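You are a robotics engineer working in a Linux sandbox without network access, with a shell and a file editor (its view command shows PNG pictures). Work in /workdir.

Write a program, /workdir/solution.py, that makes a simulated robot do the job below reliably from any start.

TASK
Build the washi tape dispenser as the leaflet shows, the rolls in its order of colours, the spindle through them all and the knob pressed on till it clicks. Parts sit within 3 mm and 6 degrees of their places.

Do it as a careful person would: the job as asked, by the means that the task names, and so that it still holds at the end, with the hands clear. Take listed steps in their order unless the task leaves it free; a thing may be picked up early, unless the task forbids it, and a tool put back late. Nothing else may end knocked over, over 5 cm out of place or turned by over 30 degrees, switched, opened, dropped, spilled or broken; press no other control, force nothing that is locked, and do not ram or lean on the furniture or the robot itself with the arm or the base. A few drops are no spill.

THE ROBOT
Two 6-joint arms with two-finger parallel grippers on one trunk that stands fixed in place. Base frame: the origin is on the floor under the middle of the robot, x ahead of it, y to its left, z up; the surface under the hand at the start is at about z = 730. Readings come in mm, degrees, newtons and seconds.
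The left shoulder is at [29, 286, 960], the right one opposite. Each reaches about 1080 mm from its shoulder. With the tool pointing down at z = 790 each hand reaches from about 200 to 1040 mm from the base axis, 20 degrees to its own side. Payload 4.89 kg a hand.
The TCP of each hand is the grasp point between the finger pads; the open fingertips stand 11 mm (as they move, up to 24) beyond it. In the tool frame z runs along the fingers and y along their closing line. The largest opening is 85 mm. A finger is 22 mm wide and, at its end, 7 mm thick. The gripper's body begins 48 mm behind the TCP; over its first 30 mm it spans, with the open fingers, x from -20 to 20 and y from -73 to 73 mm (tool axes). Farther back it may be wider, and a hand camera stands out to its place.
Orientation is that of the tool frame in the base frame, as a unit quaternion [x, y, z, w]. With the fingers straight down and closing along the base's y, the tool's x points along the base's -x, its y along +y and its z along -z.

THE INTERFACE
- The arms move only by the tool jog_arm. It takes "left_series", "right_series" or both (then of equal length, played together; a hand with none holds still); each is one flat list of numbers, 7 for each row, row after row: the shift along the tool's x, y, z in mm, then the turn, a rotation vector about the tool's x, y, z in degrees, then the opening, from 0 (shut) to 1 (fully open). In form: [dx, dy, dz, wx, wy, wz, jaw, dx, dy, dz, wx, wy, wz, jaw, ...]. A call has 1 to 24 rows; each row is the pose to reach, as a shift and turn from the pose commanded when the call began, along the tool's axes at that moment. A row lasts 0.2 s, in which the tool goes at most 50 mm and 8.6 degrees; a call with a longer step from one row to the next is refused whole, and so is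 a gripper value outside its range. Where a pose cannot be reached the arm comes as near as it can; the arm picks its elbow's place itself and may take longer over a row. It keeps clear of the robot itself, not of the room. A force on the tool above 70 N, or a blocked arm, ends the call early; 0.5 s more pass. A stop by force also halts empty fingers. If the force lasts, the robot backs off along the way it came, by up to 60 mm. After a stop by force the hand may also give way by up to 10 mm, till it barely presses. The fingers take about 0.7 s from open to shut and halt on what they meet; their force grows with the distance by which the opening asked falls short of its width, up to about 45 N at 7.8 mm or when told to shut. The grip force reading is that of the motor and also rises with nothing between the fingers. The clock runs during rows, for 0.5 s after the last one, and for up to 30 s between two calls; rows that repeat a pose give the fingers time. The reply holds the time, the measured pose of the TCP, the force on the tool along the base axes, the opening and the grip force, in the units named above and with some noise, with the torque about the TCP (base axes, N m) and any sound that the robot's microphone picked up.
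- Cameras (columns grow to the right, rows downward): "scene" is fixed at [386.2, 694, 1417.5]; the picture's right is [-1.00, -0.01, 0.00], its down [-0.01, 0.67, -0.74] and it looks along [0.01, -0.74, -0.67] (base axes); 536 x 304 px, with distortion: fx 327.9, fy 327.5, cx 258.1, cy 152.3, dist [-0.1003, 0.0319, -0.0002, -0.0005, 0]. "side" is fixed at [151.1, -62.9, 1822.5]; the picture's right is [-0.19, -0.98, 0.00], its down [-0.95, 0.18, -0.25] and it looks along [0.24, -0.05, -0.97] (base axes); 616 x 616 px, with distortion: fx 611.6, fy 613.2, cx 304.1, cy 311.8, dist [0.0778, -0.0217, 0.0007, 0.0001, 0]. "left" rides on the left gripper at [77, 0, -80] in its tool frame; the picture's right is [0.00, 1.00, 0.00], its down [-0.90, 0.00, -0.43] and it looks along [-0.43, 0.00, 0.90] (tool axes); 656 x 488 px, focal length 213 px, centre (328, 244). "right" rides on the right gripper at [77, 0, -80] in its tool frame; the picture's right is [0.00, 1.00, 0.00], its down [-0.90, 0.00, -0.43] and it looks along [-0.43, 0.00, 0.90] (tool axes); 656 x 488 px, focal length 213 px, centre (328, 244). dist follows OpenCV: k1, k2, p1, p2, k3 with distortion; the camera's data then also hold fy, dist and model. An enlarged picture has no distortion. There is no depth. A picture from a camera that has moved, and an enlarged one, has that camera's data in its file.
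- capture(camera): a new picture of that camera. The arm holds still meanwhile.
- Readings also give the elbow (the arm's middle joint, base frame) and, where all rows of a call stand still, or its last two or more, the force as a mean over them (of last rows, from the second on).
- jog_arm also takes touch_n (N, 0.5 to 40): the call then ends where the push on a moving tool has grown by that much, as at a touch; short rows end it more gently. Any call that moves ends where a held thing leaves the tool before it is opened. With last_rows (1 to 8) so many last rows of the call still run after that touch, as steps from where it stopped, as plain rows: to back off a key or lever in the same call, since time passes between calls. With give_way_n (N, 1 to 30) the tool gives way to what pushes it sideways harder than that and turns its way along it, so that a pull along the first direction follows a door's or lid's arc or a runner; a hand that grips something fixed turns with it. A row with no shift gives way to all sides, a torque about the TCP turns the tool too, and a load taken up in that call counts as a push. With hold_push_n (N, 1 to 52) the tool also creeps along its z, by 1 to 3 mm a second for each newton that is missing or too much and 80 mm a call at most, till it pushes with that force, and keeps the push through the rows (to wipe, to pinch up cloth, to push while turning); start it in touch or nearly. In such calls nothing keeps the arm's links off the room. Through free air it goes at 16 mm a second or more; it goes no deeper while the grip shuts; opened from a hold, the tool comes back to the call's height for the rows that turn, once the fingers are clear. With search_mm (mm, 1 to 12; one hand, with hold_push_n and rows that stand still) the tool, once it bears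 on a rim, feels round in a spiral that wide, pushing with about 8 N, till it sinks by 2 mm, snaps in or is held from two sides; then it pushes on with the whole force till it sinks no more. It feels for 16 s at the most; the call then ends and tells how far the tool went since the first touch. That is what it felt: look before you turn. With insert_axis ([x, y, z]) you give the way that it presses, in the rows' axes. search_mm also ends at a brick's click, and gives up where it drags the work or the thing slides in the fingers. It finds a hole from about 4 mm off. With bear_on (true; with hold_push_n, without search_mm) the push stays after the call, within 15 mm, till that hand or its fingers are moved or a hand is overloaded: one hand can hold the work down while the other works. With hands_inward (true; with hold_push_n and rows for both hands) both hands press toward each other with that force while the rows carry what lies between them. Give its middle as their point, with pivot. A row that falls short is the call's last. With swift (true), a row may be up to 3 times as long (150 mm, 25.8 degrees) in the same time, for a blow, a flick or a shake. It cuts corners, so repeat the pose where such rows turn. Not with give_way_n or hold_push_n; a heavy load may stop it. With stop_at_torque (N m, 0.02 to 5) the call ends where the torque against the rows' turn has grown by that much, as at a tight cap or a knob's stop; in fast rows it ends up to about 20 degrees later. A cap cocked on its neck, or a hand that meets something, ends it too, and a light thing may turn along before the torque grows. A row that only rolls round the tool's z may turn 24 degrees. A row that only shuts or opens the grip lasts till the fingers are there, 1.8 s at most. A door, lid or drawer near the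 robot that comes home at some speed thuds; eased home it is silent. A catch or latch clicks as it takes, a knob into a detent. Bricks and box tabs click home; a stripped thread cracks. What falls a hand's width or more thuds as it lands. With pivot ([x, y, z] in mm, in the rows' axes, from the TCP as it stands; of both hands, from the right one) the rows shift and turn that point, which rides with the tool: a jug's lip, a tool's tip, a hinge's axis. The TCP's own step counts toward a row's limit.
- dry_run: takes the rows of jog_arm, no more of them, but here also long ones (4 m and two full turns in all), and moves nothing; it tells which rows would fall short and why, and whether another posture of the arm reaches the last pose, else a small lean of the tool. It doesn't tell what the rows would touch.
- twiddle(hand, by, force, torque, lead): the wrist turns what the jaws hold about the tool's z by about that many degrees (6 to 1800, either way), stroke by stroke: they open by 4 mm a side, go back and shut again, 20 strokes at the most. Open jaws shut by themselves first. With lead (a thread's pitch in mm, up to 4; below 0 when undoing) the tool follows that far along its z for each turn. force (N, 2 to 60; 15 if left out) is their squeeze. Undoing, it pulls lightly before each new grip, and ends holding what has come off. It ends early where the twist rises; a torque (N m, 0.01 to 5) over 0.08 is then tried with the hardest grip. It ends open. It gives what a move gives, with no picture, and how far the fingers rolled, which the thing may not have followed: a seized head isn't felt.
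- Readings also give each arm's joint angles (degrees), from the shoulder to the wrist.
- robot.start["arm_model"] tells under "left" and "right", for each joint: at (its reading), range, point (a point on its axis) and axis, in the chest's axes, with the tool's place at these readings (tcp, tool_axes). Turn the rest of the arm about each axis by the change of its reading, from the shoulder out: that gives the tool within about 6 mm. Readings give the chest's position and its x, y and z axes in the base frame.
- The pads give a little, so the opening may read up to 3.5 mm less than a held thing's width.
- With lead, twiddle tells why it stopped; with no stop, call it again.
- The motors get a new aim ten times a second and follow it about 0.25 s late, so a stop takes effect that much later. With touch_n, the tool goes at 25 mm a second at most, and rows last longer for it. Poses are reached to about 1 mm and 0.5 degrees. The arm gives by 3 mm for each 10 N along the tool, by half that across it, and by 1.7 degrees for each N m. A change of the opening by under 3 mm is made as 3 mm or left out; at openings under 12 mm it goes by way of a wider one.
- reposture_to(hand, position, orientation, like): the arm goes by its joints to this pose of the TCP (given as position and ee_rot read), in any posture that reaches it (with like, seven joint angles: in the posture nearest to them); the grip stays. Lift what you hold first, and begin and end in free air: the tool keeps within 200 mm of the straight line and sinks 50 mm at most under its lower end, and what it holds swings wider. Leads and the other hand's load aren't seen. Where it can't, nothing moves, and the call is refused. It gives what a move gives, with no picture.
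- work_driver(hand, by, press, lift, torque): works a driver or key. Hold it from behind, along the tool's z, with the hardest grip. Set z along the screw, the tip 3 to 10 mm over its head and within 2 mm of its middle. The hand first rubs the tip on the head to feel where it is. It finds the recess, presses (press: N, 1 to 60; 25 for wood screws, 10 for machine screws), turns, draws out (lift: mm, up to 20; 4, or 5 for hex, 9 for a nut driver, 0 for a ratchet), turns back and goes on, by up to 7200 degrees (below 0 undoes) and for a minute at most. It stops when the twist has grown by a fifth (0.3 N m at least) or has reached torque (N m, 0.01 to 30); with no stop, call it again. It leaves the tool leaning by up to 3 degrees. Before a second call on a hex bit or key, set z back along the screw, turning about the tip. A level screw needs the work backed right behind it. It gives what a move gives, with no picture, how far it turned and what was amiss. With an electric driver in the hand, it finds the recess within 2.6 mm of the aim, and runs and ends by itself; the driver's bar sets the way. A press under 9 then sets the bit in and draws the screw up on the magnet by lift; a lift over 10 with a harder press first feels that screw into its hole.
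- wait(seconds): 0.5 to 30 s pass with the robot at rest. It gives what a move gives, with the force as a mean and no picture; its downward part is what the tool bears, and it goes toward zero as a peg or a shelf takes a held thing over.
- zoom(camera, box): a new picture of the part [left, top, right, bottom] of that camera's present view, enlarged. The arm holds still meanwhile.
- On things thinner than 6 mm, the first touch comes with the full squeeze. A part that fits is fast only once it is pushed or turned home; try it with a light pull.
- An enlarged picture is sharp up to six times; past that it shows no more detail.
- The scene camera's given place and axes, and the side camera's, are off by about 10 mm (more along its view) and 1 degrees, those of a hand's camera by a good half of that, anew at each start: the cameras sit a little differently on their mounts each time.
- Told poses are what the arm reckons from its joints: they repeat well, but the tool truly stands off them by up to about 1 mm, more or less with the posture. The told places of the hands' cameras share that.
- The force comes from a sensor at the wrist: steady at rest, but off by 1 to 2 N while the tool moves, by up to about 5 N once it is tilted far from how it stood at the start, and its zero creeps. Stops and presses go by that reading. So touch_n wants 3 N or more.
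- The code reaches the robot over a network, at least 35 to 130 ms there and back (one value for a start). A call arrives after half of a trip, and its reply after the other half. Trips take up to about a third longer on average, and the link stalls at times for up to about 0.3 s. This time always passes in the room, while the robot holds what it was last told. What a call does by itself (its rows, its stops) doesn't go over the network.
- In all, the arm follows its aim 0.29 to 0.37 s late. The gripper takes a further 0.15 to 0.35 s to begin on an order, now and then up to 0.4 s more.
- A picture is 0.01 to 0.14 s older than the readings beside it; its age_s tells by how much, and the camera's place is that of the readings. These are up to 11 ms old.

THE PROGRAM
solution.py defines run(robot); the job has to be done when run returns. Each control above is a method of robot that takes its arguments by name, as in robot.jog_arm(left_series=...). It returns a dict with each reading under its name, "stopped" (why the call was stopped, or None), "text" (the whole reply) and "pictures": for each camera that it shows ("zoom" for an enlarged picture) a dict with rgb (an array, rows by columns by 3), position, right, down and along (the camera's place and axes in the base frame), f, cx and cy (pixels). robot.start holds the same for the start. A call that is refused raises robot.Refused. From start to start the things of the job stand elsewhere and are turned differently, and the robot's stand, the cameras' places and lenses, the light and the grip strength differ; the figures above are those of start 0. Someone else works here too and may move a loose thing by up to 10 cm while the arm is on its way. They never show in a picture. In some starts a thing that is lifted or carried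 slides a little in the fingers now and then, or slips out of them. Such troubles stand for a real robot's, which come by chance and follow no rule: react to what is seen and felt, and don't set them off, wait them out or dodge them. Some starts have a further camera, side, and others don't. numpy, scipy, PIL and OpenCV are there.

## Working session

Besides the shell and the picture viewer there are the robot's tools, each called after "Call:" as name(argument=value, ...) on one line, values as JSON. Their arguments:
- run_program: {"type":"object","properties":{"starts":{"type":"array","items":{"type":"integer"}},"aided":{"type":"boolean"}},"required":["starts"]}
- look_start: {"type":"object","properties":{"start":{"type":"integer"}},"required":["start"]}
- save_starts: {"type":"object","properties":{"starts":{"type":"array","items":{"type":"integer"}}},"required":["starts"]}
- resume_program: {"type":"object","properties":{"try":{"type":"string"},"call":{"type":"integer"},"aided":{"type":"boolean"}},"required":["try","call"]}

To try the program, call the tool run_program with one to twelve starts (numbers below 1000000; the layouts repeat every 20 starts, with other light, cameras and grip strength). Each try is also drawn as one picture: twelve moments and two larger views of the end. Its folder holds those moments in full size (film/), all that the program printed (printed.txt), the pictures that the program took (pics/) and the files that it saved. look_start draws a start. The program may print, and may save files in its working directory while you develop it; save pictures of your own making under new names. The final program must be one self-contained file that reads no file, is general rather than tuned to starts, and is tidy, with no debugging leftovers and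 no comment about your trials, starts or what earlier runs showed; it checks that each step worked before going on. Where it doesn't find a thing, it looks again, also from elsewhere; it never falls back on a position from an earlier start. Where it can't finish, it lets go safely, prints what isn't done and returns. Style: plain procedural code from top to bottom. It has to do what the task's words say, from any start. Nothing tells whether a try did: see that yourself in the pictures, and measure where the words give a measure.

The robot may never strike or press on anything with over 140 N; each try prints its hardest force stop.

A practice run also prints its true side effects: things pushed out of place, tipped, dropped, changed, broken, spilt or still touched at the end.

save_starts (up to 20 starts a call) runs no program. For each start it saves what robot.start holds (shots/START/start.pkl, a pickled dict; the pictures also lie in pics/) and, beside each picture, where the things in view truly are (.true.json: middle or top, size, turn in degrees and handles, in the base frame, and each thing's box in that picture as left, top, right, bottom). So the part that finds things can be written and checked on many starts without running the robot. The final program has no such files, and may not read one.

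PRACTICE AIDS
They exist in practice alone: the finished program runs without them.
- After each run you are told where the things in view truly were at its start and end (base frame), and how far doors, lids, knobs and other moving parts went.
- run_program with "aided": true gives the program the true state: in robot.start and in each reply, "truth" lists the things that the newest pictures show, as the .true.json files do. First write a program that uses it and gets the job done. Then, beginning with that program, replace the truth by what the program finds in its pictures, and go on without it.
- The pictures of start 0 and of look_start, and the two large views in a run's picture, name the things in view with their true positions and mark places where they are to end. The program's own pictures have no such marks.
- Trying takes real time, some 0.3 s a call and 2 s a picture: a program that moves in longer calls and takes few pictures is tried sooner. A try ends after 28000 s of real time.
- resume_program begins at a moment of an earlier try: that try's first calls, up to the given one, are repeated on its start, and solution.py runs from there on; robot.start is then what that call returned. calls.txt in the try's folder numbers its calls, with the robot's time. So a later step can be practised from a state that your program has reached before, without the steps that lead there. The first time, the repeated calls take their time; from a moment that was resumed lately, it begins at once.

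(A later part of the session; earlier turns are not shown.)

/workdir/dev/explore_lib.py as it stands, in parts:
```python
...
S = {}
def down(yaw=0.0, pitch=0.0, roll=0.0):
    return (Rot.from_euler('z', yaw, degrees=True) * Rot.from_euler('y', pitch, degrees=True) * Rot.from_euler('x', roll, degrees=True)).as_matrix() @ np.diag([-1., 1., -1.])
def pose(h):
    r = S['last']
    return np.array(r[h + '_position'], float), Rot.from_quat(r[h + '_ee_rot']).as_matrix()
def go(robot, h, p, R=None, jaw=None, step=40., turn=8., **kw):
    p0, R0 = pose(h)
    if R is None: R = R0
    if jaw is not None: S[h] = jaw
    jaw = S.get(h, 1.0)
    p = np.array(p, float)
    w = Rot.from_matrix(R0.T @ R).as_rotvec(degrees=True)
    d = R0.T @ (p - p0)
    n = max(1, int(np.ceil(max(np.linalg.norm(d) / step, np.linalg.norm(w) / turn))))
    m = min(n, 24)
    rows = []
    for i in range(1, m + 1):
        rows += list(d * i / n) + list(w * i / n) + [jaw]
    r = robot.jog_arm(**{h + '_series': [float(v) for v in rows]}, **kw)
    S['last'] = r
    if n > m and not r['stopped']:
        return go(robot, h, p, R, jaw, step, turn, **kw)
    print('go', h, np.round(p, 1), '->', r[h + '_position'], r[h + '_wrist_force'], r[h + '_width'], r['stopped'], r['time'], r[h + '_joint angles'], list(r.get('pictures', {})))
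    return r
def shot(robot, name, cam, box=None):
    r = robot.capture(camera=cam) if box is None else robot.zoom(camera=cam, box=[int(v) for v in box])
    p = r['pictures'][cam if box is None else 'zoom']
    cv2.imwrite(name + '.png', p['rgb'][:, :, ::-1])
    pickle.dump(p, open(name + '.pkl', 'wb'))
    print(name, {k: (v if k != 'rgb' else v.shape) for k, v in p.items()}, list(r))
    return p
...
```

View /tmp/leaf.png

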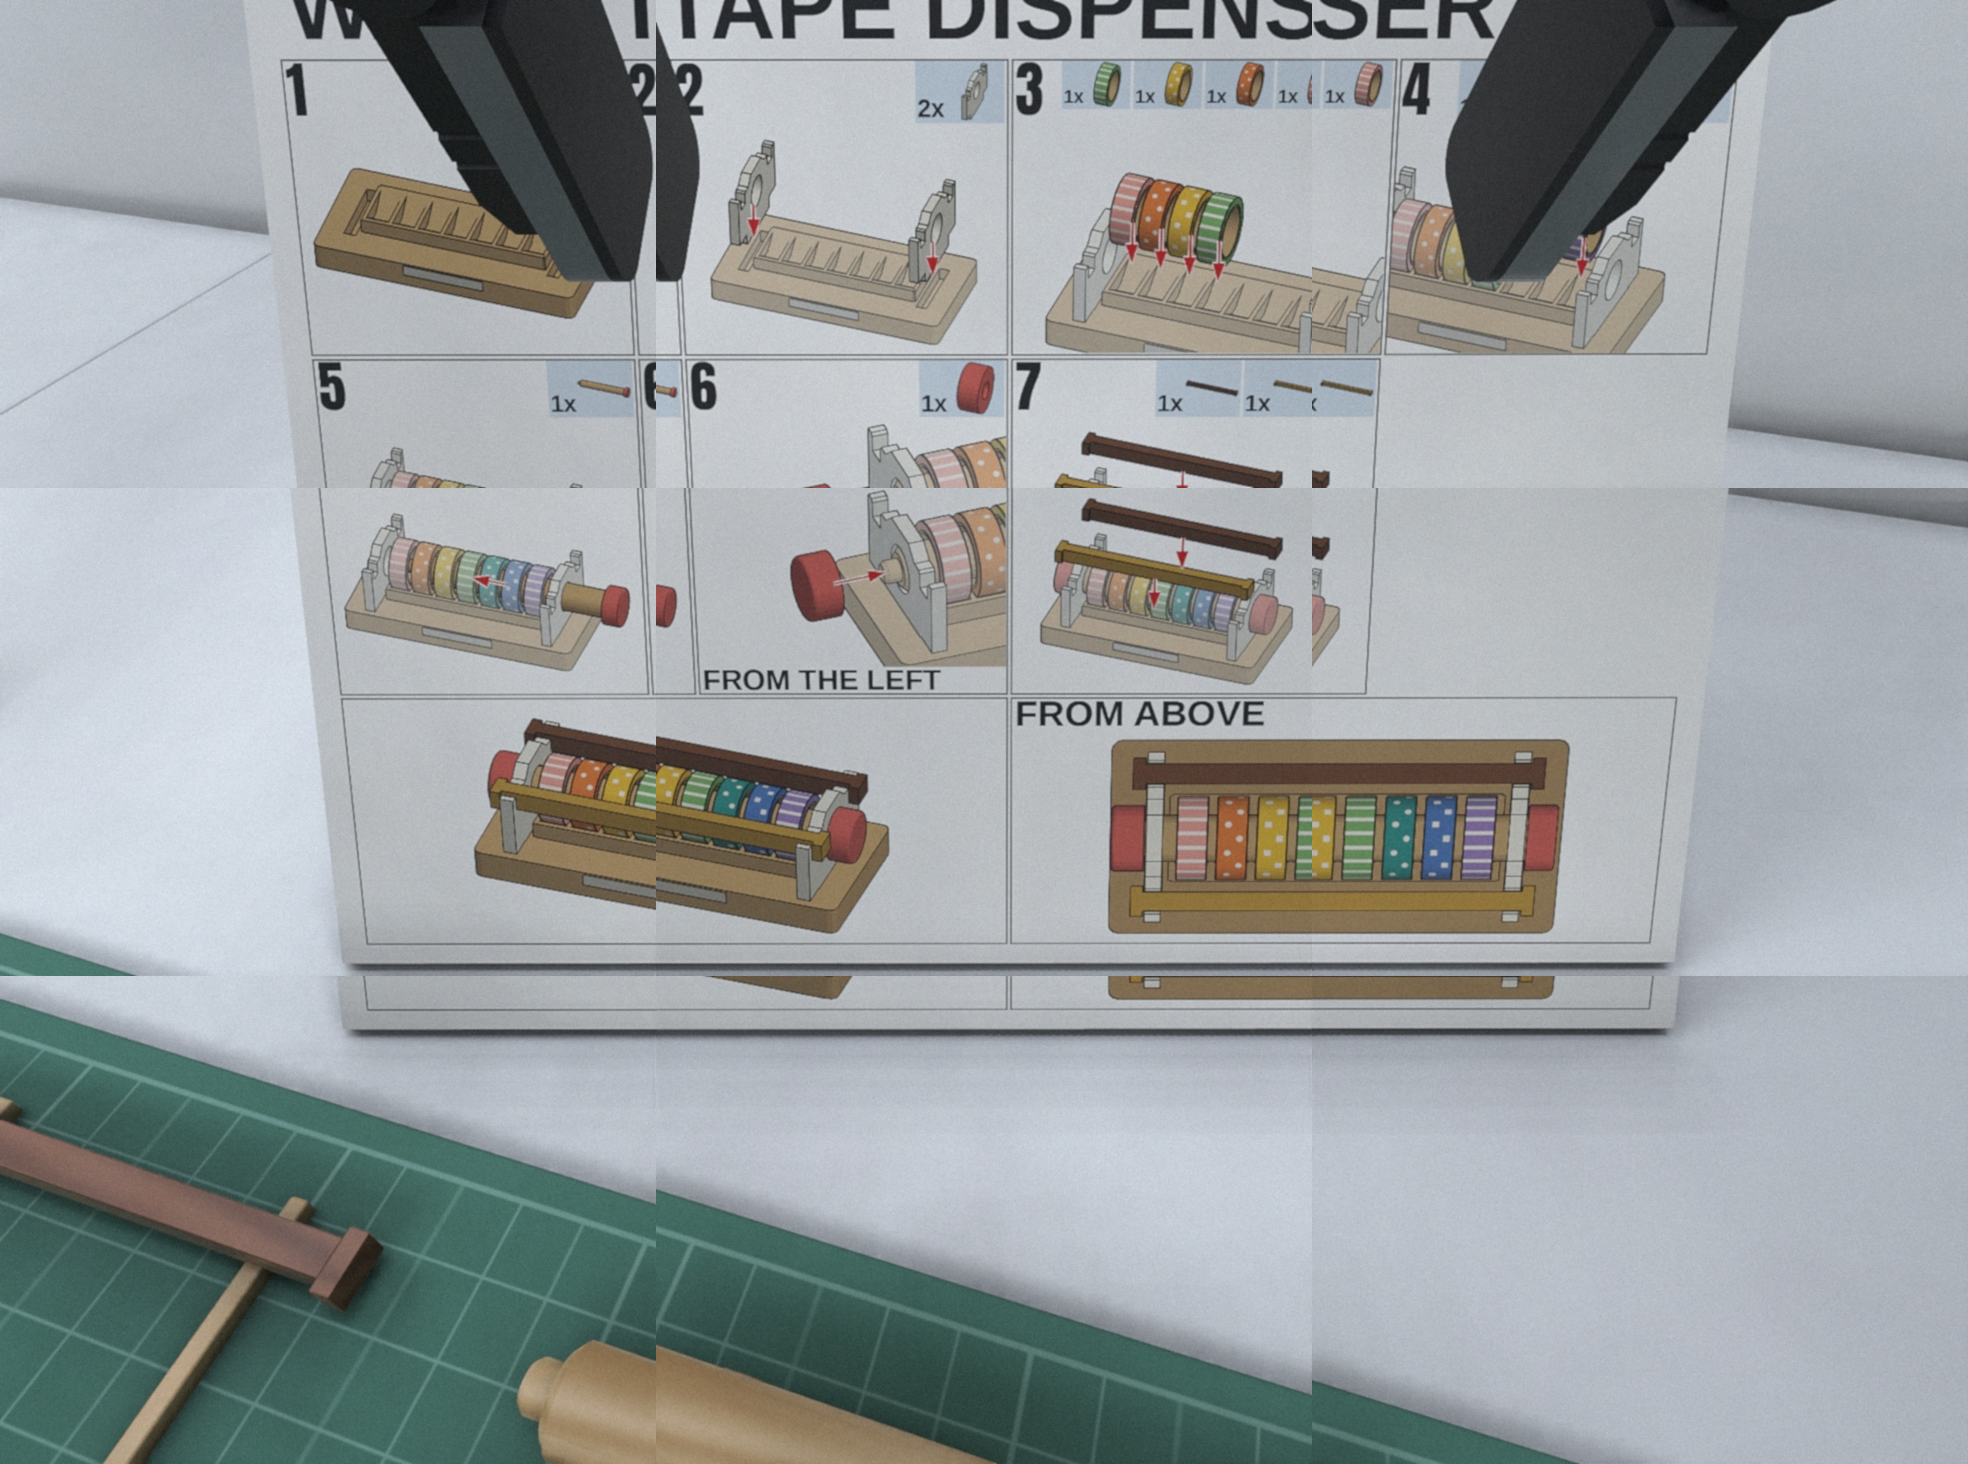

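```bash
cd /workdir/runs/003_start0; python3 -c "
from PIL import Image
W=Image.new('RGB',(656*2,488*2))
for i,n in enumerate(['x_basez','x_spinz','x_cheekz','x_railz']):
    W.paste(Image.open(n+'.png'),((i%2)*656,(i//2)*488))
W.save('/tmp/a.png')
"; head -c 1500 printed.txt | tail -c 300; grep -n "zoom\|x_leaf0" printed.txt | head -3
```

```text
'right': array([-2.588e-01,  9.659e-01,  5.000e-04]), 'down': array([0.6175, 0.165 , 0.7691]), 'along': array([ 0.7428,  0.1993, -0.639 ]), 'f': 212.9, 'cx': 328.0, 'cy': 244.0, 'age_s': 0.048, 'rgb': (488, 656, 3)} ['stopped', 'text', 'taken', 'pictures']
x_leaf0 {'position': array([ 459.9, -146.2,25:x_leaf0 {'position': array([ 459.9, -146.2, 1059.2]), 'right': array([-2.587e-01,  9.660e-01,  9.000e-04]), 'down': array([0.6171, 0.1645, 0.7695]), 'along': array([ 0.7432,  0.1996, -0.6385]), 'f': 997.8, 'cx': 927.8, 'cy': 862.5, 'age_s': 0.039, 'rgb': (488, 656, 3)} ['stopped', 'text', '4.69 times; it has an f, cx and cy of its own', 'pictures']
```

View /tmp/a.png

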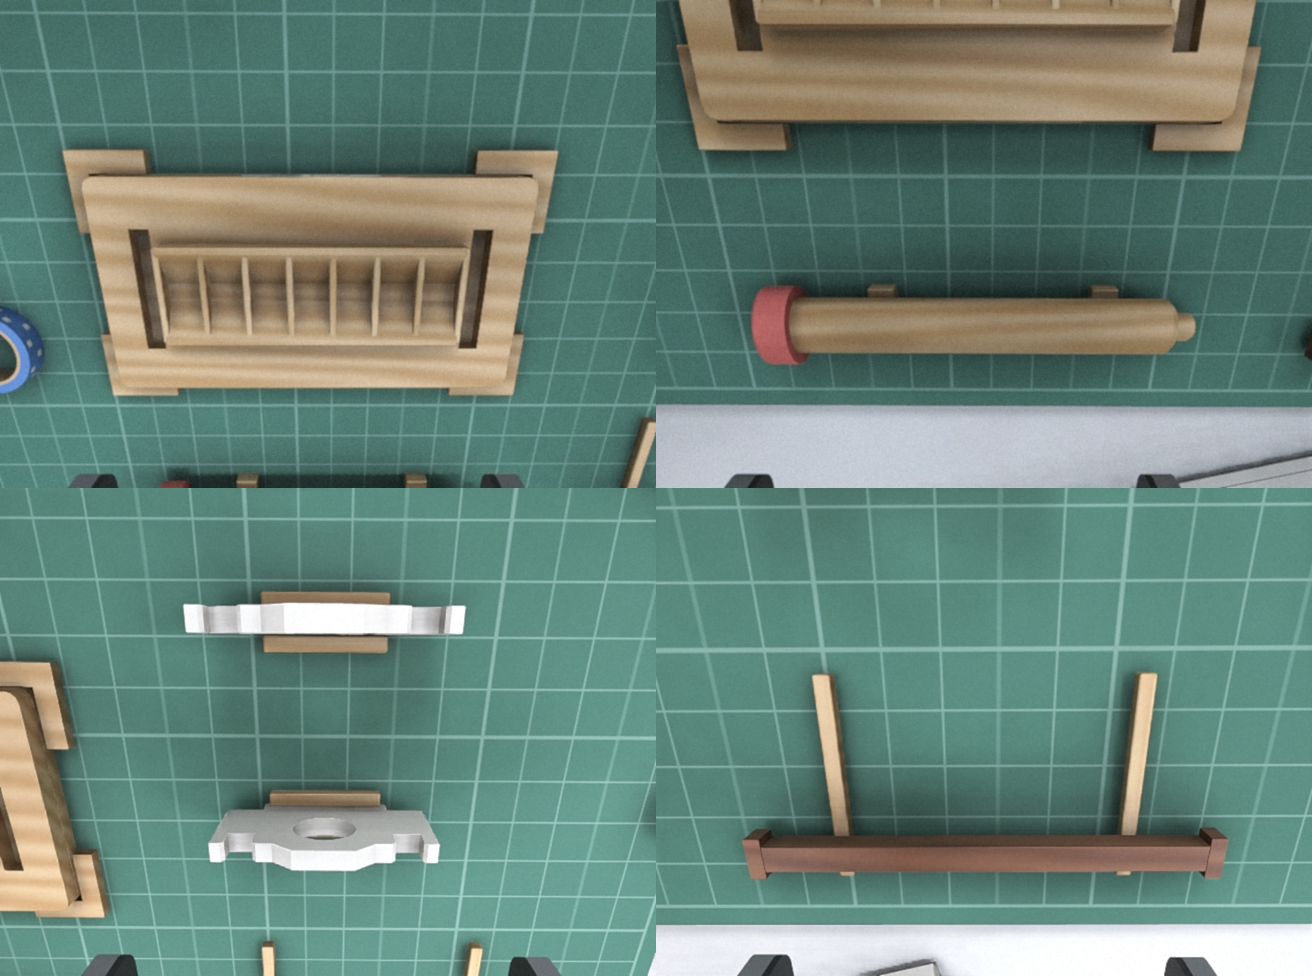

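```bash
cd /workdir
python3 - <<'EOF'
import pickle,numpy as np,cv2,json,glob
tiles=[]
for s in range(20):
    d=pickle.load(open(f'shots/{s}/start.pkl','rb'))
    T={}
    for f in glob.glob(f'shots/{s}/pics/*.true.json'):
        for t in json.load(open(f))['things']: T[t['name']]=t
    if 'dispenser leaflet' not in T: continue
    t=T['dispenser leaflet']; c=np.array(t['centre']); a=np.radians(t['yaw'])
    u=np.array([np.cos(a),np.sin(a),0]); n=np.array([-np.sin(a),np.cos(a),0])
    p=d['pictures']['right']
    uu,vv=np.meshgrid(np.linspace(-20,215,330),np.linspace(0.42,0,190))
    P=c+uu[...,None]*u+(vv[...,None]*150-96)*n; P[...,2]=730+vv*265
    q=(P-p['position'])@np.array([p['right'],p['down'],p['along']]).T
    im=cv2.remap(p['rgb'],(q[...,0]/q[...,2]*p['f']+p['cx']).astype('f4'),(q[...,1]/q[...,2]*p['f']+p['cy']).astype('f4'),cv2.INTER_CUBIC)
    cv2.putText(im,str(s),(2,18),0,.6,(255,0,0),2); tiles.append(im)
while len(tiles)%4: tiles.append(tiles[0]*0)
cv2.imwrite('/tmp/a.png',np.vstack([np.hstack(tiles[i:i+4]) for i in range(0,len(tiles),4)])[:,:,::-1])
EOF
```

```text
(no output)
```

View /tmp/a.png

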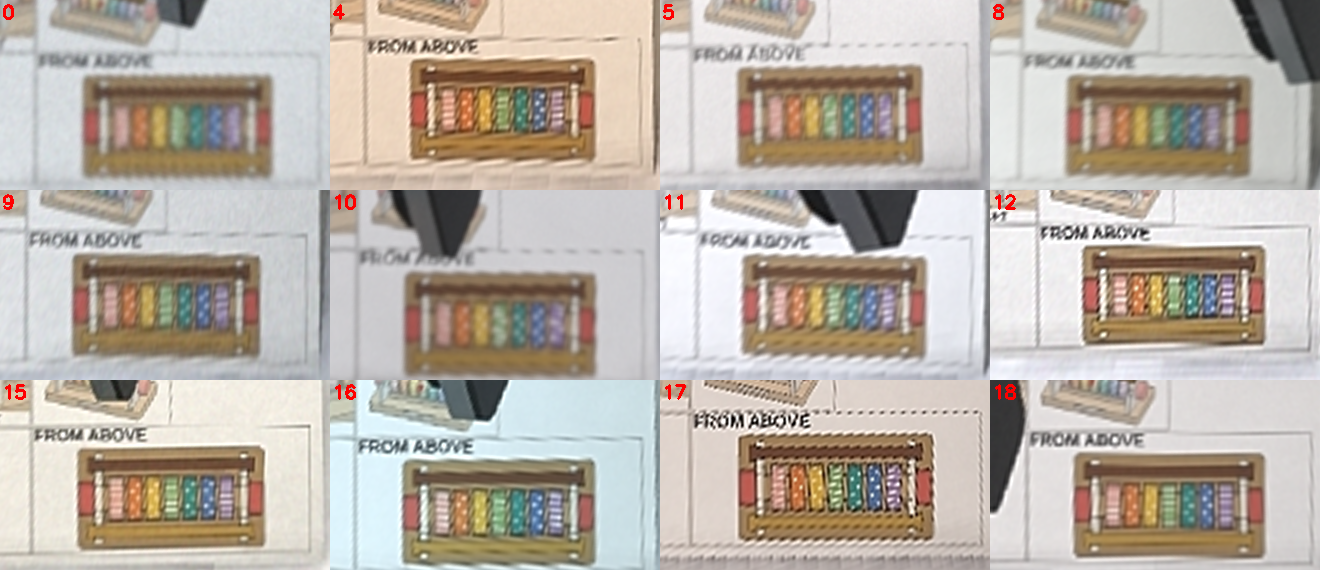

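```bash
cd /workdir; cat >> dev/explore_lib.py <<'EOF'
def zoom_at(robot, name, h, P, half):
    p, R = pose(h)
    c = p + R @ np.array([77., 0, -80.])
    A = np.array([[0, 1, 0], [-0.9026, 0, -0.4305], [-0.4305, 0, 0.9026]]) @ R.T
    q = A @ (np.array(P, float) - c)
    u, v = q[0] / q[2] * 213 + 328, q[1] / q[2] * 213 + 244
    w = max(55, half / q[2] * 213); hh = w * 488 / 656
    u = np.clip(u, w, 656 - w); v = np.clip(v, hh, 488 - hh)
    return shot(robot, name, h, [u - w, v - hh, u + w, v + hh])
def view(robot, name, h, P, dist, R, half, off=-18):
    a = np.radians(25.5 + off)
    d = R @ np.array([-np.sin(a), 0, np.cos(a)])
    p = np.array(P, float) - dist * d - R @ np.array([77., 0, -80.])
    go(robot, h, p, R)
    S['last'] = robot.wait(seconds=0.5)
    shot(robot, name + 'w', h)
    zoom_at(robot, name, h, P, half)
EOF
python3 - <<'EOF'
s=open('dev/explore_lib.py').read()
s=s.replace("""    pickle.dump(p, open(name + '.pkl', 'wb'))
    print(name, {k: (v if k != 'rgb' else v.shape) for k, v in p.items()}, list(r))""","""    p = dict(p)
    if cam in ('left', 'right'): p['tool'] = pose(cam); p['width'] = S['last'][cam + '_width']
    pickle.dump(p, open(name + '.pkl', 'wb'))""")
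s=s.replace(", r[h + '_joint angles'], list(r.get('pictures', {})))",")")
open('dev/explore_lib.py','w').write(s)
EOF
cat dev/explore_lib.py > solution.py; cat >> solution.py <<'EOF'
def run(robot):
    S['last'] = robot.start
    go(robot, 'left', [450, 450, 1031], down())
    B = [365, -120, 755]
    view(robot, 'b0', 'right', B, 170, down(), 115, -25)
    view(robot, 'b1', 'right', [365, -170, 755], 125, down(), 62, -25)
    view(robot, 'b2', 'right', [365, -70, 755], 125, down(), 62, -25)
    view(robot, 'b3', 'right', B, 200, down(0, -25), 115, -10)
    view(robot, 'b4', 'right', B, 200, down(45), 115, -10)
    view(robot, 'b5', 'right', B, 180, down(90), 115, -25)
    view(robot, 'b6', 'right', B, 220, down(90, -40), 80, -10)
    view(robot, 'b7', 'right', [365, -170, 755], 130, down(90, -20), 50, -10)
    go(robot, 'right', [400, -150, 920], down(40))
    view(robot, 'b8', 'right', B, 200, down(-45), 115, -10)
    view(robot, 's0', 'right', [495, -116, 756], 160, down(), 105, -25)
    view(robot, 's1', 'right', [495, -45, 756], 130, down(), 35, -25)
    view(robot, 's2', 'right', [495, -190, 756], 130, down(), 35, -25)
    view(robot, 'r0', 'right', [398, -284, 745], 130, down(), 35, -25)
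    view(robot, 'r1', 'right', [398, -284, 745], 150, down(0, -20), 35, -10)
    go(robot, 'right', [450, -400, 950], down())
    for k, j in enumerate([1, .75, .5, .3, .1, 0]):
        go(robot, 'right', [450, -400, 950], down(), jaw=j)
        S['last'] = robot.wait(seconds=1)
        print(j, S['last']['right_width'])
        shot(robot, 'f%d' % k, 'right', [190, 250, 466, 456])
    C = [370, 100, 766]
    view(robot, 'c0', 'left', C, 150, down(), 55, -25)
    view(robot, 'c1', 'left', C, 170, down(0, -20), 55, -5)
    view(robot, 'c2', 'left', [290, 100, 766], 170, down(0, -30), 55, -5)
    view(robot, 'c3', 'left', C, 170, down(-45, -20), 55, -5)
    view(robot, 'c4', 'left', C, 170, down(-90, -20), 55, -5)
    view(robot, 'k0', 'left', [368, 275, 746], 130, down(-45), 30, -25)
    view(robot, 'k1', 'left', [368, 275, 746], 150, down(-45, -25), 30, -10)
    view(robot, 'l0', 'left', [505, 125, 751], 150, down(), 100, -25)
    view(robot, 'l1', 'left', [505, 200, 751], 125, down(), 30, -25)
    view(robot, 'l2', 'left', [505, 200, 751], 150, down(0, -30), 30, -10)
    view(robot, 'l3', 'left', [505, 200, 751], 150, down(-60, -30), 30, -10)
    view(robot, 'g0', 'left', [280, 320, 744], 150, down(-27, 0), 30, 0)
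    go(robot, 'left', [400, 250, 950], down())
    view(robot, 'g1', 'left', [250, 258, 744], 170, down(-27, 0), 100, -25)
EOF
```

```text
(no output)
```

Call:
run_program(starts=[0])

```text
start 0: the program ran to its end; ended at 108 s after 130 calls; force stops 0; side effects: none; picture: runs/004_start0/film.png
truly, at the start (base frame, mm): white cheek middle [370.0, 100.0, 766.0], turned 0.0 degrees; white cheek middle [290.0, 100.0, 766.0], turned 0.0 degrees; pink washi roll middle [222.0, -333.0, 745.0], turned 62.0 degrees; orange washi roll middle [330.0, -347.0, 745.0], turned -132.0 degrees; yellow washi roll middle [267.0, -491.0, 745.0], turned 124.0 degrees; green washi roll middle [408.0, -489.0, 745.0], turned 144.0 degrees; teal washi roll middle [522.0, -363.0, 745.0], turned -1.0 degrees; blue washi roll middle [398.0, -284.0, 745.0], turned 2.0 degrees; purple washi roll middle [238.0, -405.0, 745.0], turned 24.0 degrees; wooden spindle middle [495.0, -116.0, 756.0], turned -81.0 degrees; gold front bar middle [250.0, 258.0, 744.0], turned -117.0 degrees; wooden back rail middle [505.0, 125.0, 751.0], turned -90.0 degrees; red end knob middle [368.0, 275.0, 746.0], turned 122.0 degrees; dispenser leaflet middle [714.0, -77.0, 863.0], turned -75.0 degrees; shut green tin middle [607.0, 375.0, 740.0], turned -85.0 degrees; shut purple tin middle [500.0, 380.0, 740.0], turned -78.0 degrees
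truly, at the end (base frame, mm): white cheek middle [370.0, 100.0, 766.0], turned 0.0 degrees; white cheek middle [290.0, 100.0, 766.0], turned 0.0 degrees; pink washi roll middle [222.0, -333.0, 745.0], turned 62.0 degrees; orange washi roll middle [330.0, -347.0, 745.0], turned -132.0 degrees; yellow washi roll middle [267.0, -491.0, 745.0], turned 124.0 degrees; green washi roll middle [408.0, -489.0, 745.0], turned 144.0 degrees; teal washi roll middle [522.0, -363.0, 745.0], turned -1.0 degrees; blue washi roll middle [398.0, -284.0, 745.0], turned 2.0 degrees; purple washi roll middle [238.0, -405.0, 745.0], turned 24.0 degrees; wooden spindle middle [495.0, -116.0, 756.0], turned -81.0 degrees; gold front bar middle [250.0, 258.0, 744.0], turned -117.0 degrees; wooden back rail middle [505.0, 125.0, 751.0], turned -90.0 degrees; red end knob middle [368.0, 275.0, 746.0], turned 122.0 degrees; shut purple tin middle [500.0, 380.0, 740.0], turned -78.0 degrees; red ribbon reel middle [500.0, -620.0, 739.0], turned -90.0 degrees; blue ribbon reel middle [595.0, -615.0, 739.0], turned -90.0 degrees
] 85.1 None 24.0
go right [ 400. -150.  920.] -> [399.6, -150.1, 920.8] [-0.7, 0.0, -0.6] 85.1 None 27.4
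go right [ 381.7 -136.7  867.7] -> [381.4, -136.9, 867.1] [-0.1, -0.1, 0.0] 85.1 None 30.3
go right [ 570.6 -116.   836. ] -> [570.8, -117.3, 835.0] [-0.5, -0.1, 0.4] 85.1 None 33.3
go right [570.9 -45.  806. ] -> [571.2, -44.4, 806.3] [-0.4, -0.3, -0.2] 85.1 None 35.6
go right [ 570.9 -190.   806. ] -> [570.5, -190.5, 805.5] [0.0, 0.5, 0.3] 85.1 None 38.3
go right [ 473.9 -284.   795. ] -> [474.0, -283.1, 795.2] [-0.3, -0.2, -0.1] 85.1 None 41.0
go right [ 410.6 -284.   818.3] -> [410.7, -285.0, 818.3] [-0.1, 0.0, -0.4] 85.1 None 43.5
go right [ 450. -400.  950.] -> [449.0, -399.5, 951.2] [-0.2, -0.2, -0.6] 85.1 None 46.3
go right [ 450. -400.  950.] -> [450.8, -400.4, 950.0] [-0.5, 0.0, -0.4] 85.1 None 47.2
1 85.1
go right [ 450. -400.  950.] -> [450.6, -399.2, 949.8] [-0.4, 0.2, 0.1] 64.4 None 50.3
0.75 64.4
go right [ 450. -400.  950.] -> [449.6, -400.4, 949.7] [-0.4, 0.1, -0.1] 42.5 None 53.4
0.5 42.5
go right [ 450. -400.  950.] -> [449.6, -400.4, 949.7] [-0.5, 0.1, -0.2] 25.2 None 56.4
0.3 25.2
go right [ 450. -400.  950.] -> [450.5, -399.2, 949.6] [-0.7, 0.2, 0.1] 8.5 None 59.5
0.1 8.5
go right [ 450. -400.  950.] -> [449.6, -400.4, 950.7] [-0.3, -0.2, -0.1] 0.0 None 62.6
0 0.0
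go left [445.7 100.  836. ] -> [444.8, 100.7, 835.6] [1.1, 0.5, -0.3] 85.1 None 68.0
go left [359.3 100.  846.4] -> [359.5, 99.5, 846.0] [0.7, -0.8, -0.3] 85.1 None 71.3
go left [265.5 100.  843.4] -> [266.0, 99.5, 844.0] [1.7, -0.8, 0.1] 85.1 None 73.8
go left [362.4 107.6 846.4] -> [362.0, 107.8, 846.6] [0.4, 0.0, -0.1] 85.1 None 76.8
go left [370.  110.7 846.4] -> [370.0, 111.2, 846.0] [1.3, 0.1, -0.7] 85.1 None 80.7
go left [421.6 221.4 796. ] -> [421.4, 221.1, 796.7] [0.6, 0.7, 0.2] 85.1 None 84.0
go left [372.4 270.6 820.1] -> [378.4, 264.4, 817.2] [1.2, -0.8, -0.9] 85.1 None 86.7
go left [580.7 125.  821. ] -> [580.7, 125.0, 820.5] [1.1, 0.0, -1.2] 85.1 None 90.1
go left [580.9 200.  796. ] -> [580.9, 200.0, 796.8] [-0.3, 0.1, 0.2] 85.1 None 92.4
go left [504.7 200.  825.4] -> [504.8, 200.3, 825.4] [1.5, -0.4, -0.4] 85.1 None 95.1
go left [504.8 200.3 825.4] -> [504.4, 200.4, 825.5] [2.0, -0.4, 0.1] 85.1 None 98.5
go left [291.1 314.4 799.4] -> [310.4, 304.0, 800.4] [0.7, 0.1, -0.2] 85.1 None 101.8
go left [400. 250. 950.] -> [400.1, 250.8, 950.9] [0.8, -0.1, 0.2] 85.1 None 104.9
go left [317.3 223.7 834. ] -> [316.9, 223.6, 833.1] [1.0, 0.2, -0.4] 85.1 None 106.3
```

```bash
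cd /workdir; cat > dev/mont.py <<'EOF'
import sys,cv2,numpy as np,os
d=sys.argv[1]; cols=int(sys.argv[2]); sc=float(os.environ.get('SC',1))
T=[]
for n in sys.argv[3:]:
    im=cv2.imread(os.path.join(d,n if n.endswith('.png') else n+'.png'))
    t=np.zeros((488,656,3),'u1'); s=min(488/im.shape[0],656/im.shape[1]); im=cv2.resize(im,None,fx=s,fy=s,interpolation=cv2.INTER_AREA) if s!=1 else im
    t[:im.shape[0],:im.shape[1]]=im[:488,:656]
    if sc!=1: t=cv2.resize(t,None,fx=sc,fy=sc,interpolation=cv2.INTER_AREA)
    cv2.putText(t,os.path.basename(n),(3,18),0,.55,(0,0,255),2); T.append(t)
while len(T)%cols: T.append(T[0]*0)
cv2.imwrite('/tmp/a.png',np.vstack([np.hstack(T[i:i+cols]) for i in range(0,len(T),cols)]))
EOF
python3 dev/mont.py runs/004_start0 3 b1 b3 b6 b7 c1 c2 c3 s1 s2
```

```text
(no output)
```

View /tmp/a.png

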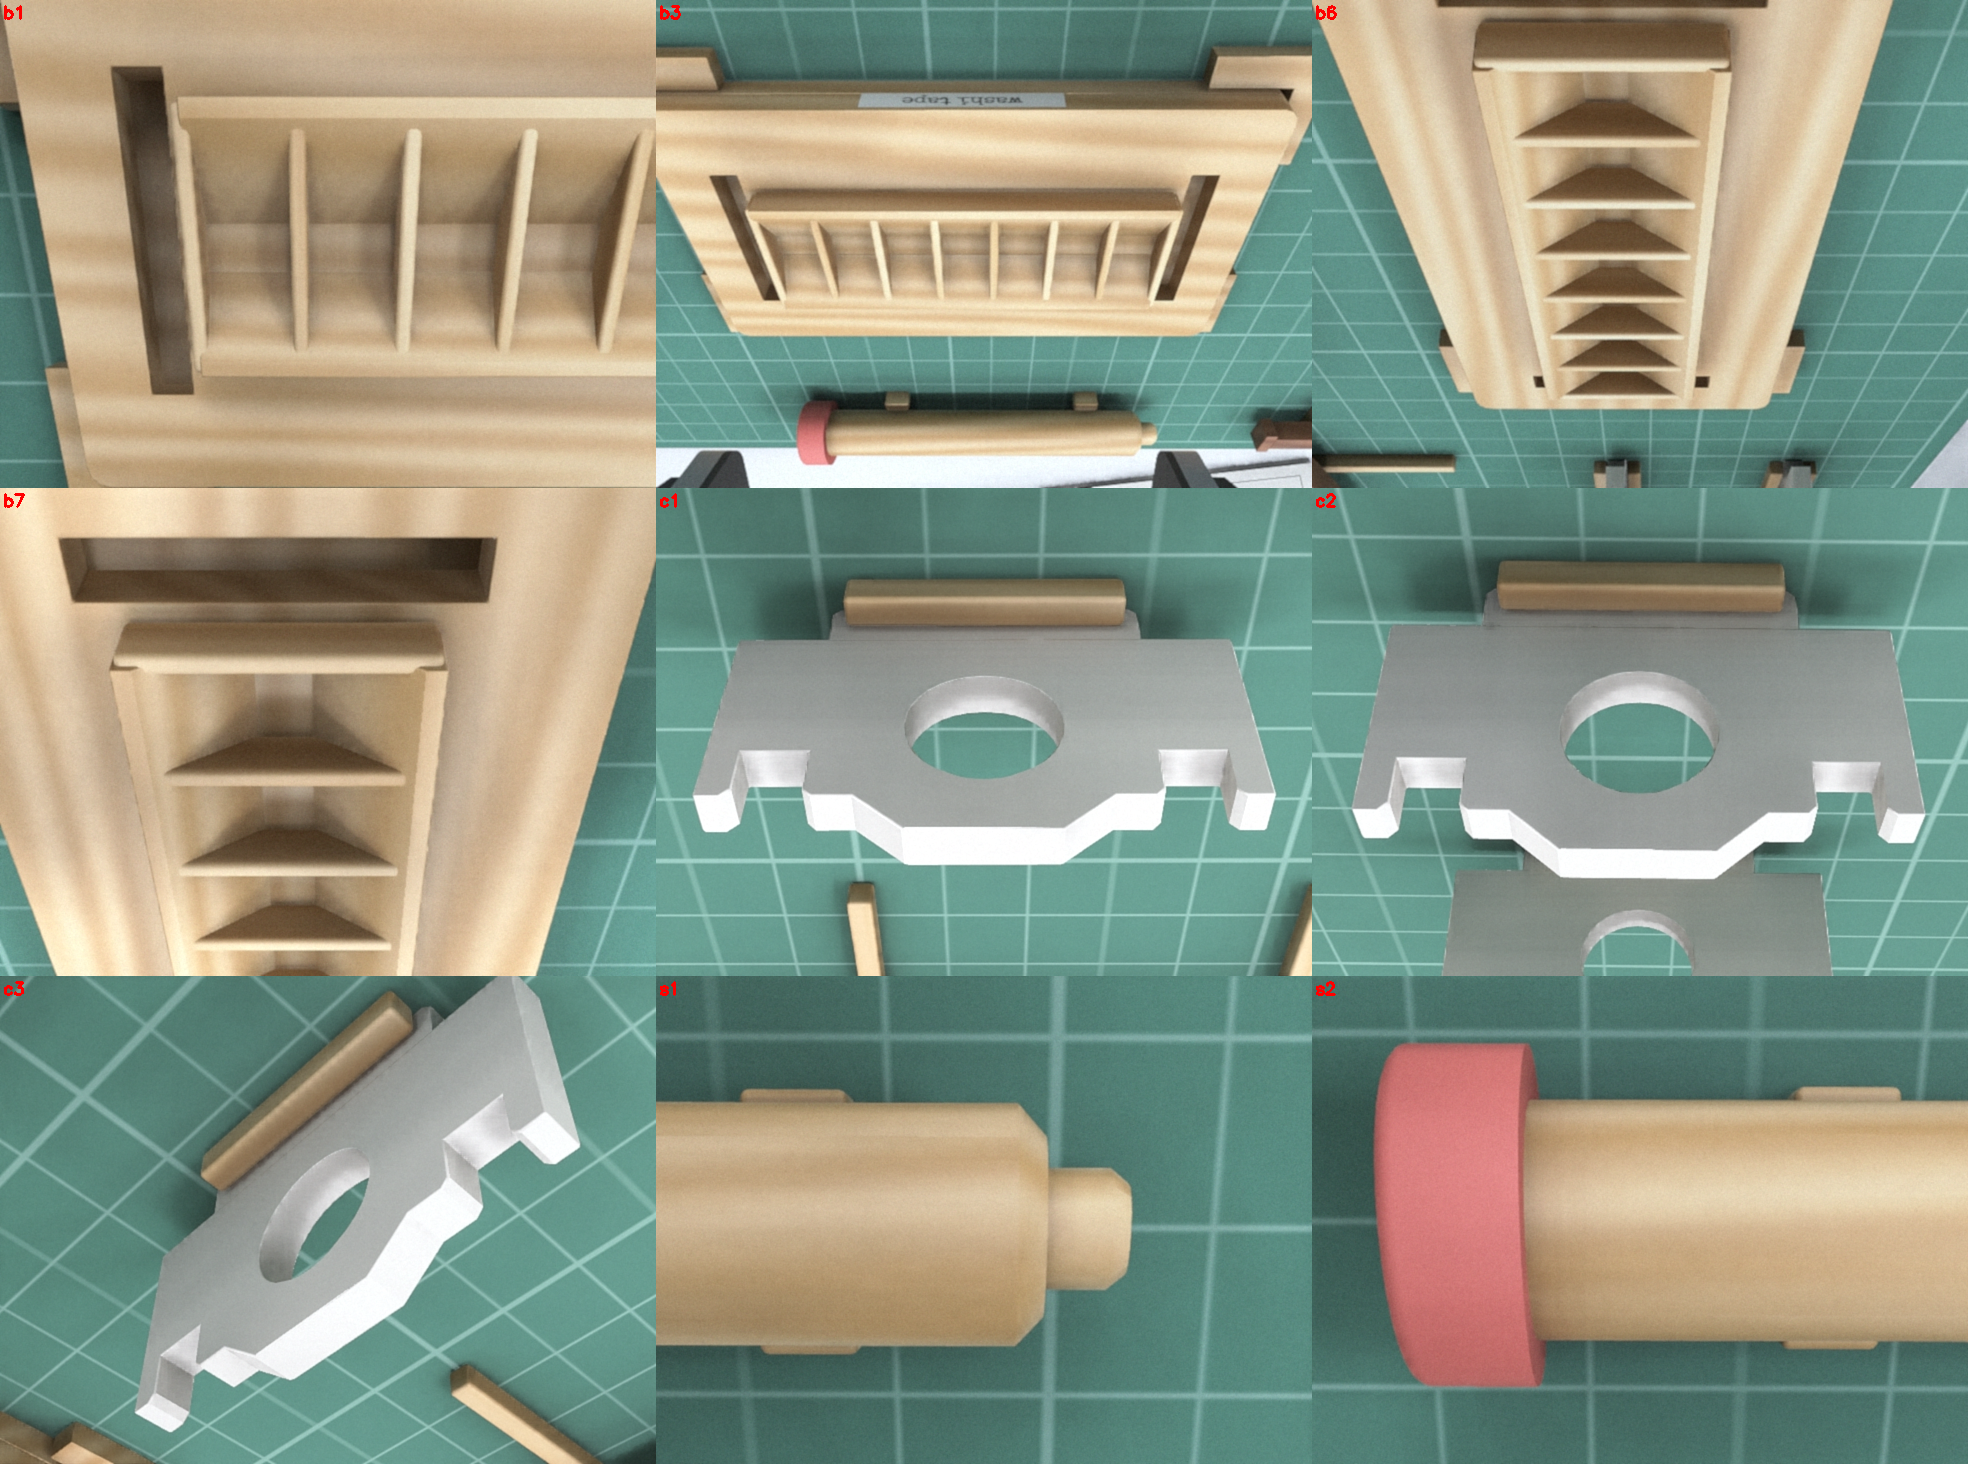

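```bash
cd /workdir; SC=0.8 python3 dev/mont.py runs/004_start0 3 r0 r1 k1 l1 l2 l3 g1 f0 f3
```

```text
(no output)
```

View /tmp/a.png

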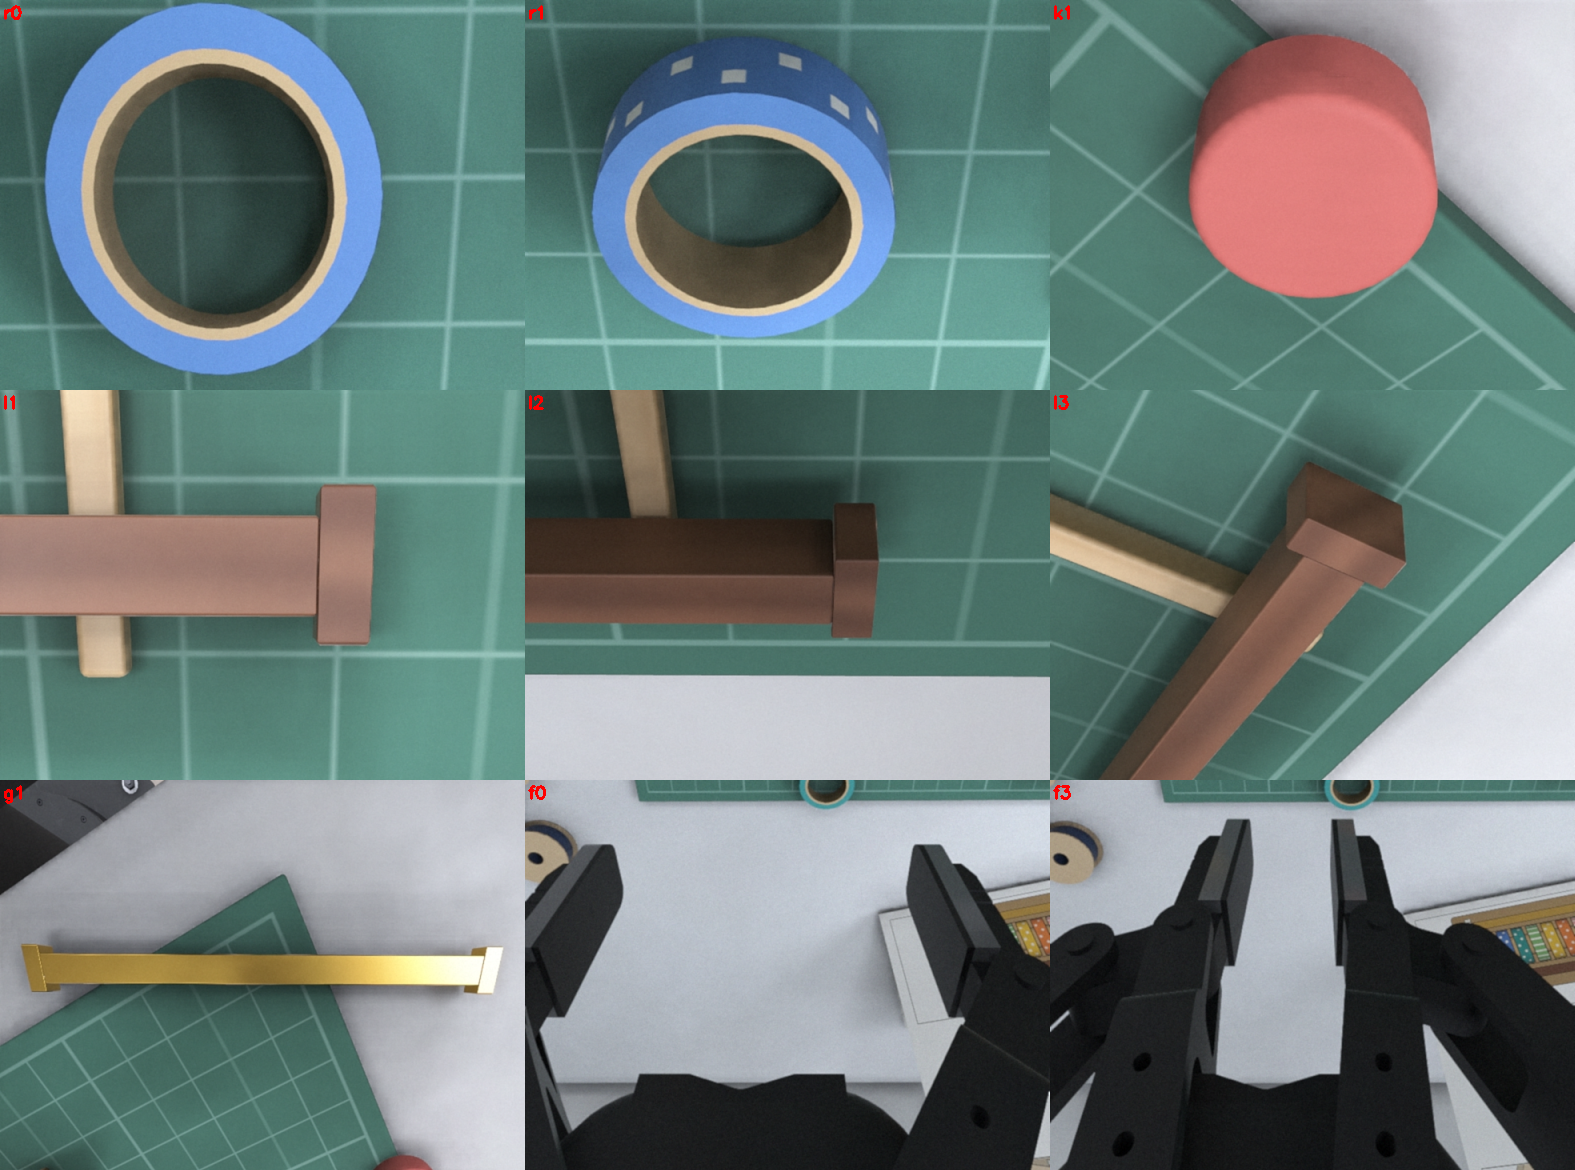

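```bash
cd /workdir; cat > dev/meas.py <<'EOF'
import numpy as np, cv2, pickle, glob, os
from scipy.spatial.transform import Rotation as Rot
from scipy.optimize import least_squares
from scipy.ndimage import map_coordinates
def load(f):
    p=pickle.load(open(f,'rb'))
    A=np.array([p['right'],p['down'],p['along']]).T
    u,_,vt=np.linalg.svd(A); p['R']=u@vt; p['c']=np.array(p['position'],float); return p
def apply(p,d):
    q=dict(p); q['c']=p['c']+p['R']@d[:3]; q['R']=p['R']@Rot.from_rotvec(d[3:],degrees=True).as_matrix(); return q
def proj(p,P):
    q=(np.asarray(P,float)-p['c'])@p['R']
    return q[...,:2]/q[...,2:]*p['f']+[p['cx']-OFF,p['cy']-OFF]
OFF=0.5
def rect(p,O,U,V,nu,nv):
    uu,vv=np.meshgrid(np.arange(nu),np.arange(nv))
    P=np.array(O)+uu[...,None]*np.array(U)+vv[...,None]*np.array(V)
    m=proj(p,P).astype('f4')
    return cv2.remap(p['rgb'],m[...,0],m[...,1],cv2.INTER_CUBIC)
def grid_obs(p,x0,y0,lim,reach):
    xs=x0+20*np.arange(-30,30); ys=y0+20*np.arange(-40,40)
    xs=xs[(xs>lim[0])&(xs<lim[1])]; ys=ys[(ys>lim[2])&(ys<lim[3])]
    X,Y=np.meshgrid(xs,ys); N=np.c_[X.ravel(),Y.ravel(),np.full(X.size,738.)]
    P=np.vstack([N+[0,k,0] for k in(7,13)]+[N+[k,0,0] for k in (7,13)]); n=np.repeat([[1.,0,0],[0,1,0]],2*len(N),0)
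    z=((P-p['c'])@p['R'])[:,2]; uv=proj(p,P)
    ok=(z>20)&(uv[:,0]>8)&(uv[:,0]<648)&(uv[:,1]>8)&(uv[:,1]<480)&(p['f']/z>0.7)
    P=P[ok];n=n[ok]; s=np.arange(-reach-2,reach+2.01,0.1)
    t=np.cross(n,[0,0,1]); im=p['rgb'].astype('f4'); g=im.mean(2); gr=(im[...,1]-im[...,0])/(im[...,1]+5)
    prof=0
    for k in(-2,-1,0,1,2):
        q=proj(p,P[:,None]+s[None,:,None]*n[:,None]+k*t[:,None]); prof=prof+map_coordinates(g,[q[...,1],q[...,0]],order=1)/5
    G=map_coordinates(gr,[q[...,1],q[...,0]],order=1)
    from scipy.ndimage import gaussian_filter1d as gf
    r=gf(prof,4,axis=1)-gf(prof,12,axis=1); r[:,:20]=0;r[:,-20:]=0
    i=r.argmax(1).clip(1,len(s)-2); a=np.arange(len(P)); 
    off=s[i]+0.1*(r[a,i-1]-r[a,i+1])/(2*(r[a,i-1]-2*r[a,i]+r[a,i+1])-1e-9)
    ok=(G.min(1)>0.08)&(r[a,i]>2)
    P=P[ok];n=n[ok];Q=P+off[ok,None]*n
    return P,n,proj(p,Q)
def plane(p,uv,z=738.):
    d=np.c_[(np.atleast_2d(uv)-[p['cx']-OFF,p['cy']-OFF])/p['f'],np.ones(len(np.atleast_2d(uv)))]@p['R'].T
    return p['c']+d*((z-p['c'][2])/d[:,2:])
def gres(p,o): return ((plane(p,o[2])-o[0])*o[1]).sum(1)
EOF
python3 - <<'EOF'
import sys; sys.path.insert(0,'/workdir/dev')
from meas import *
T=[]
for n in ['b0w','b5w','c0w']:
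    p=load(f'/workdir/runs/004_start0/{n}.pkl')
    im=rect(p,[565,320,738],[0,-.8,0],[-.8,0,0],1100,450).copy()
    for x in range(225,546,20): cv2.line(im,(0,int((565-x)/.8)),(30,int((565-x)/.8)),(255,0,0))
    for y in range(-520,281,100): cv2.line(im,(int((320-y)/.8),0),(int((320-y)/.8),449),(255,0,0))
    cv2.line(im,(0,int(180/.8)),(1100,int(180/.8)),(255,0,0))
    T.append(im)
cv2.imwrite('/tmp/a.png',np.vstack(T)[:,:,::-1])
EOF
```

```text
(no output)
```

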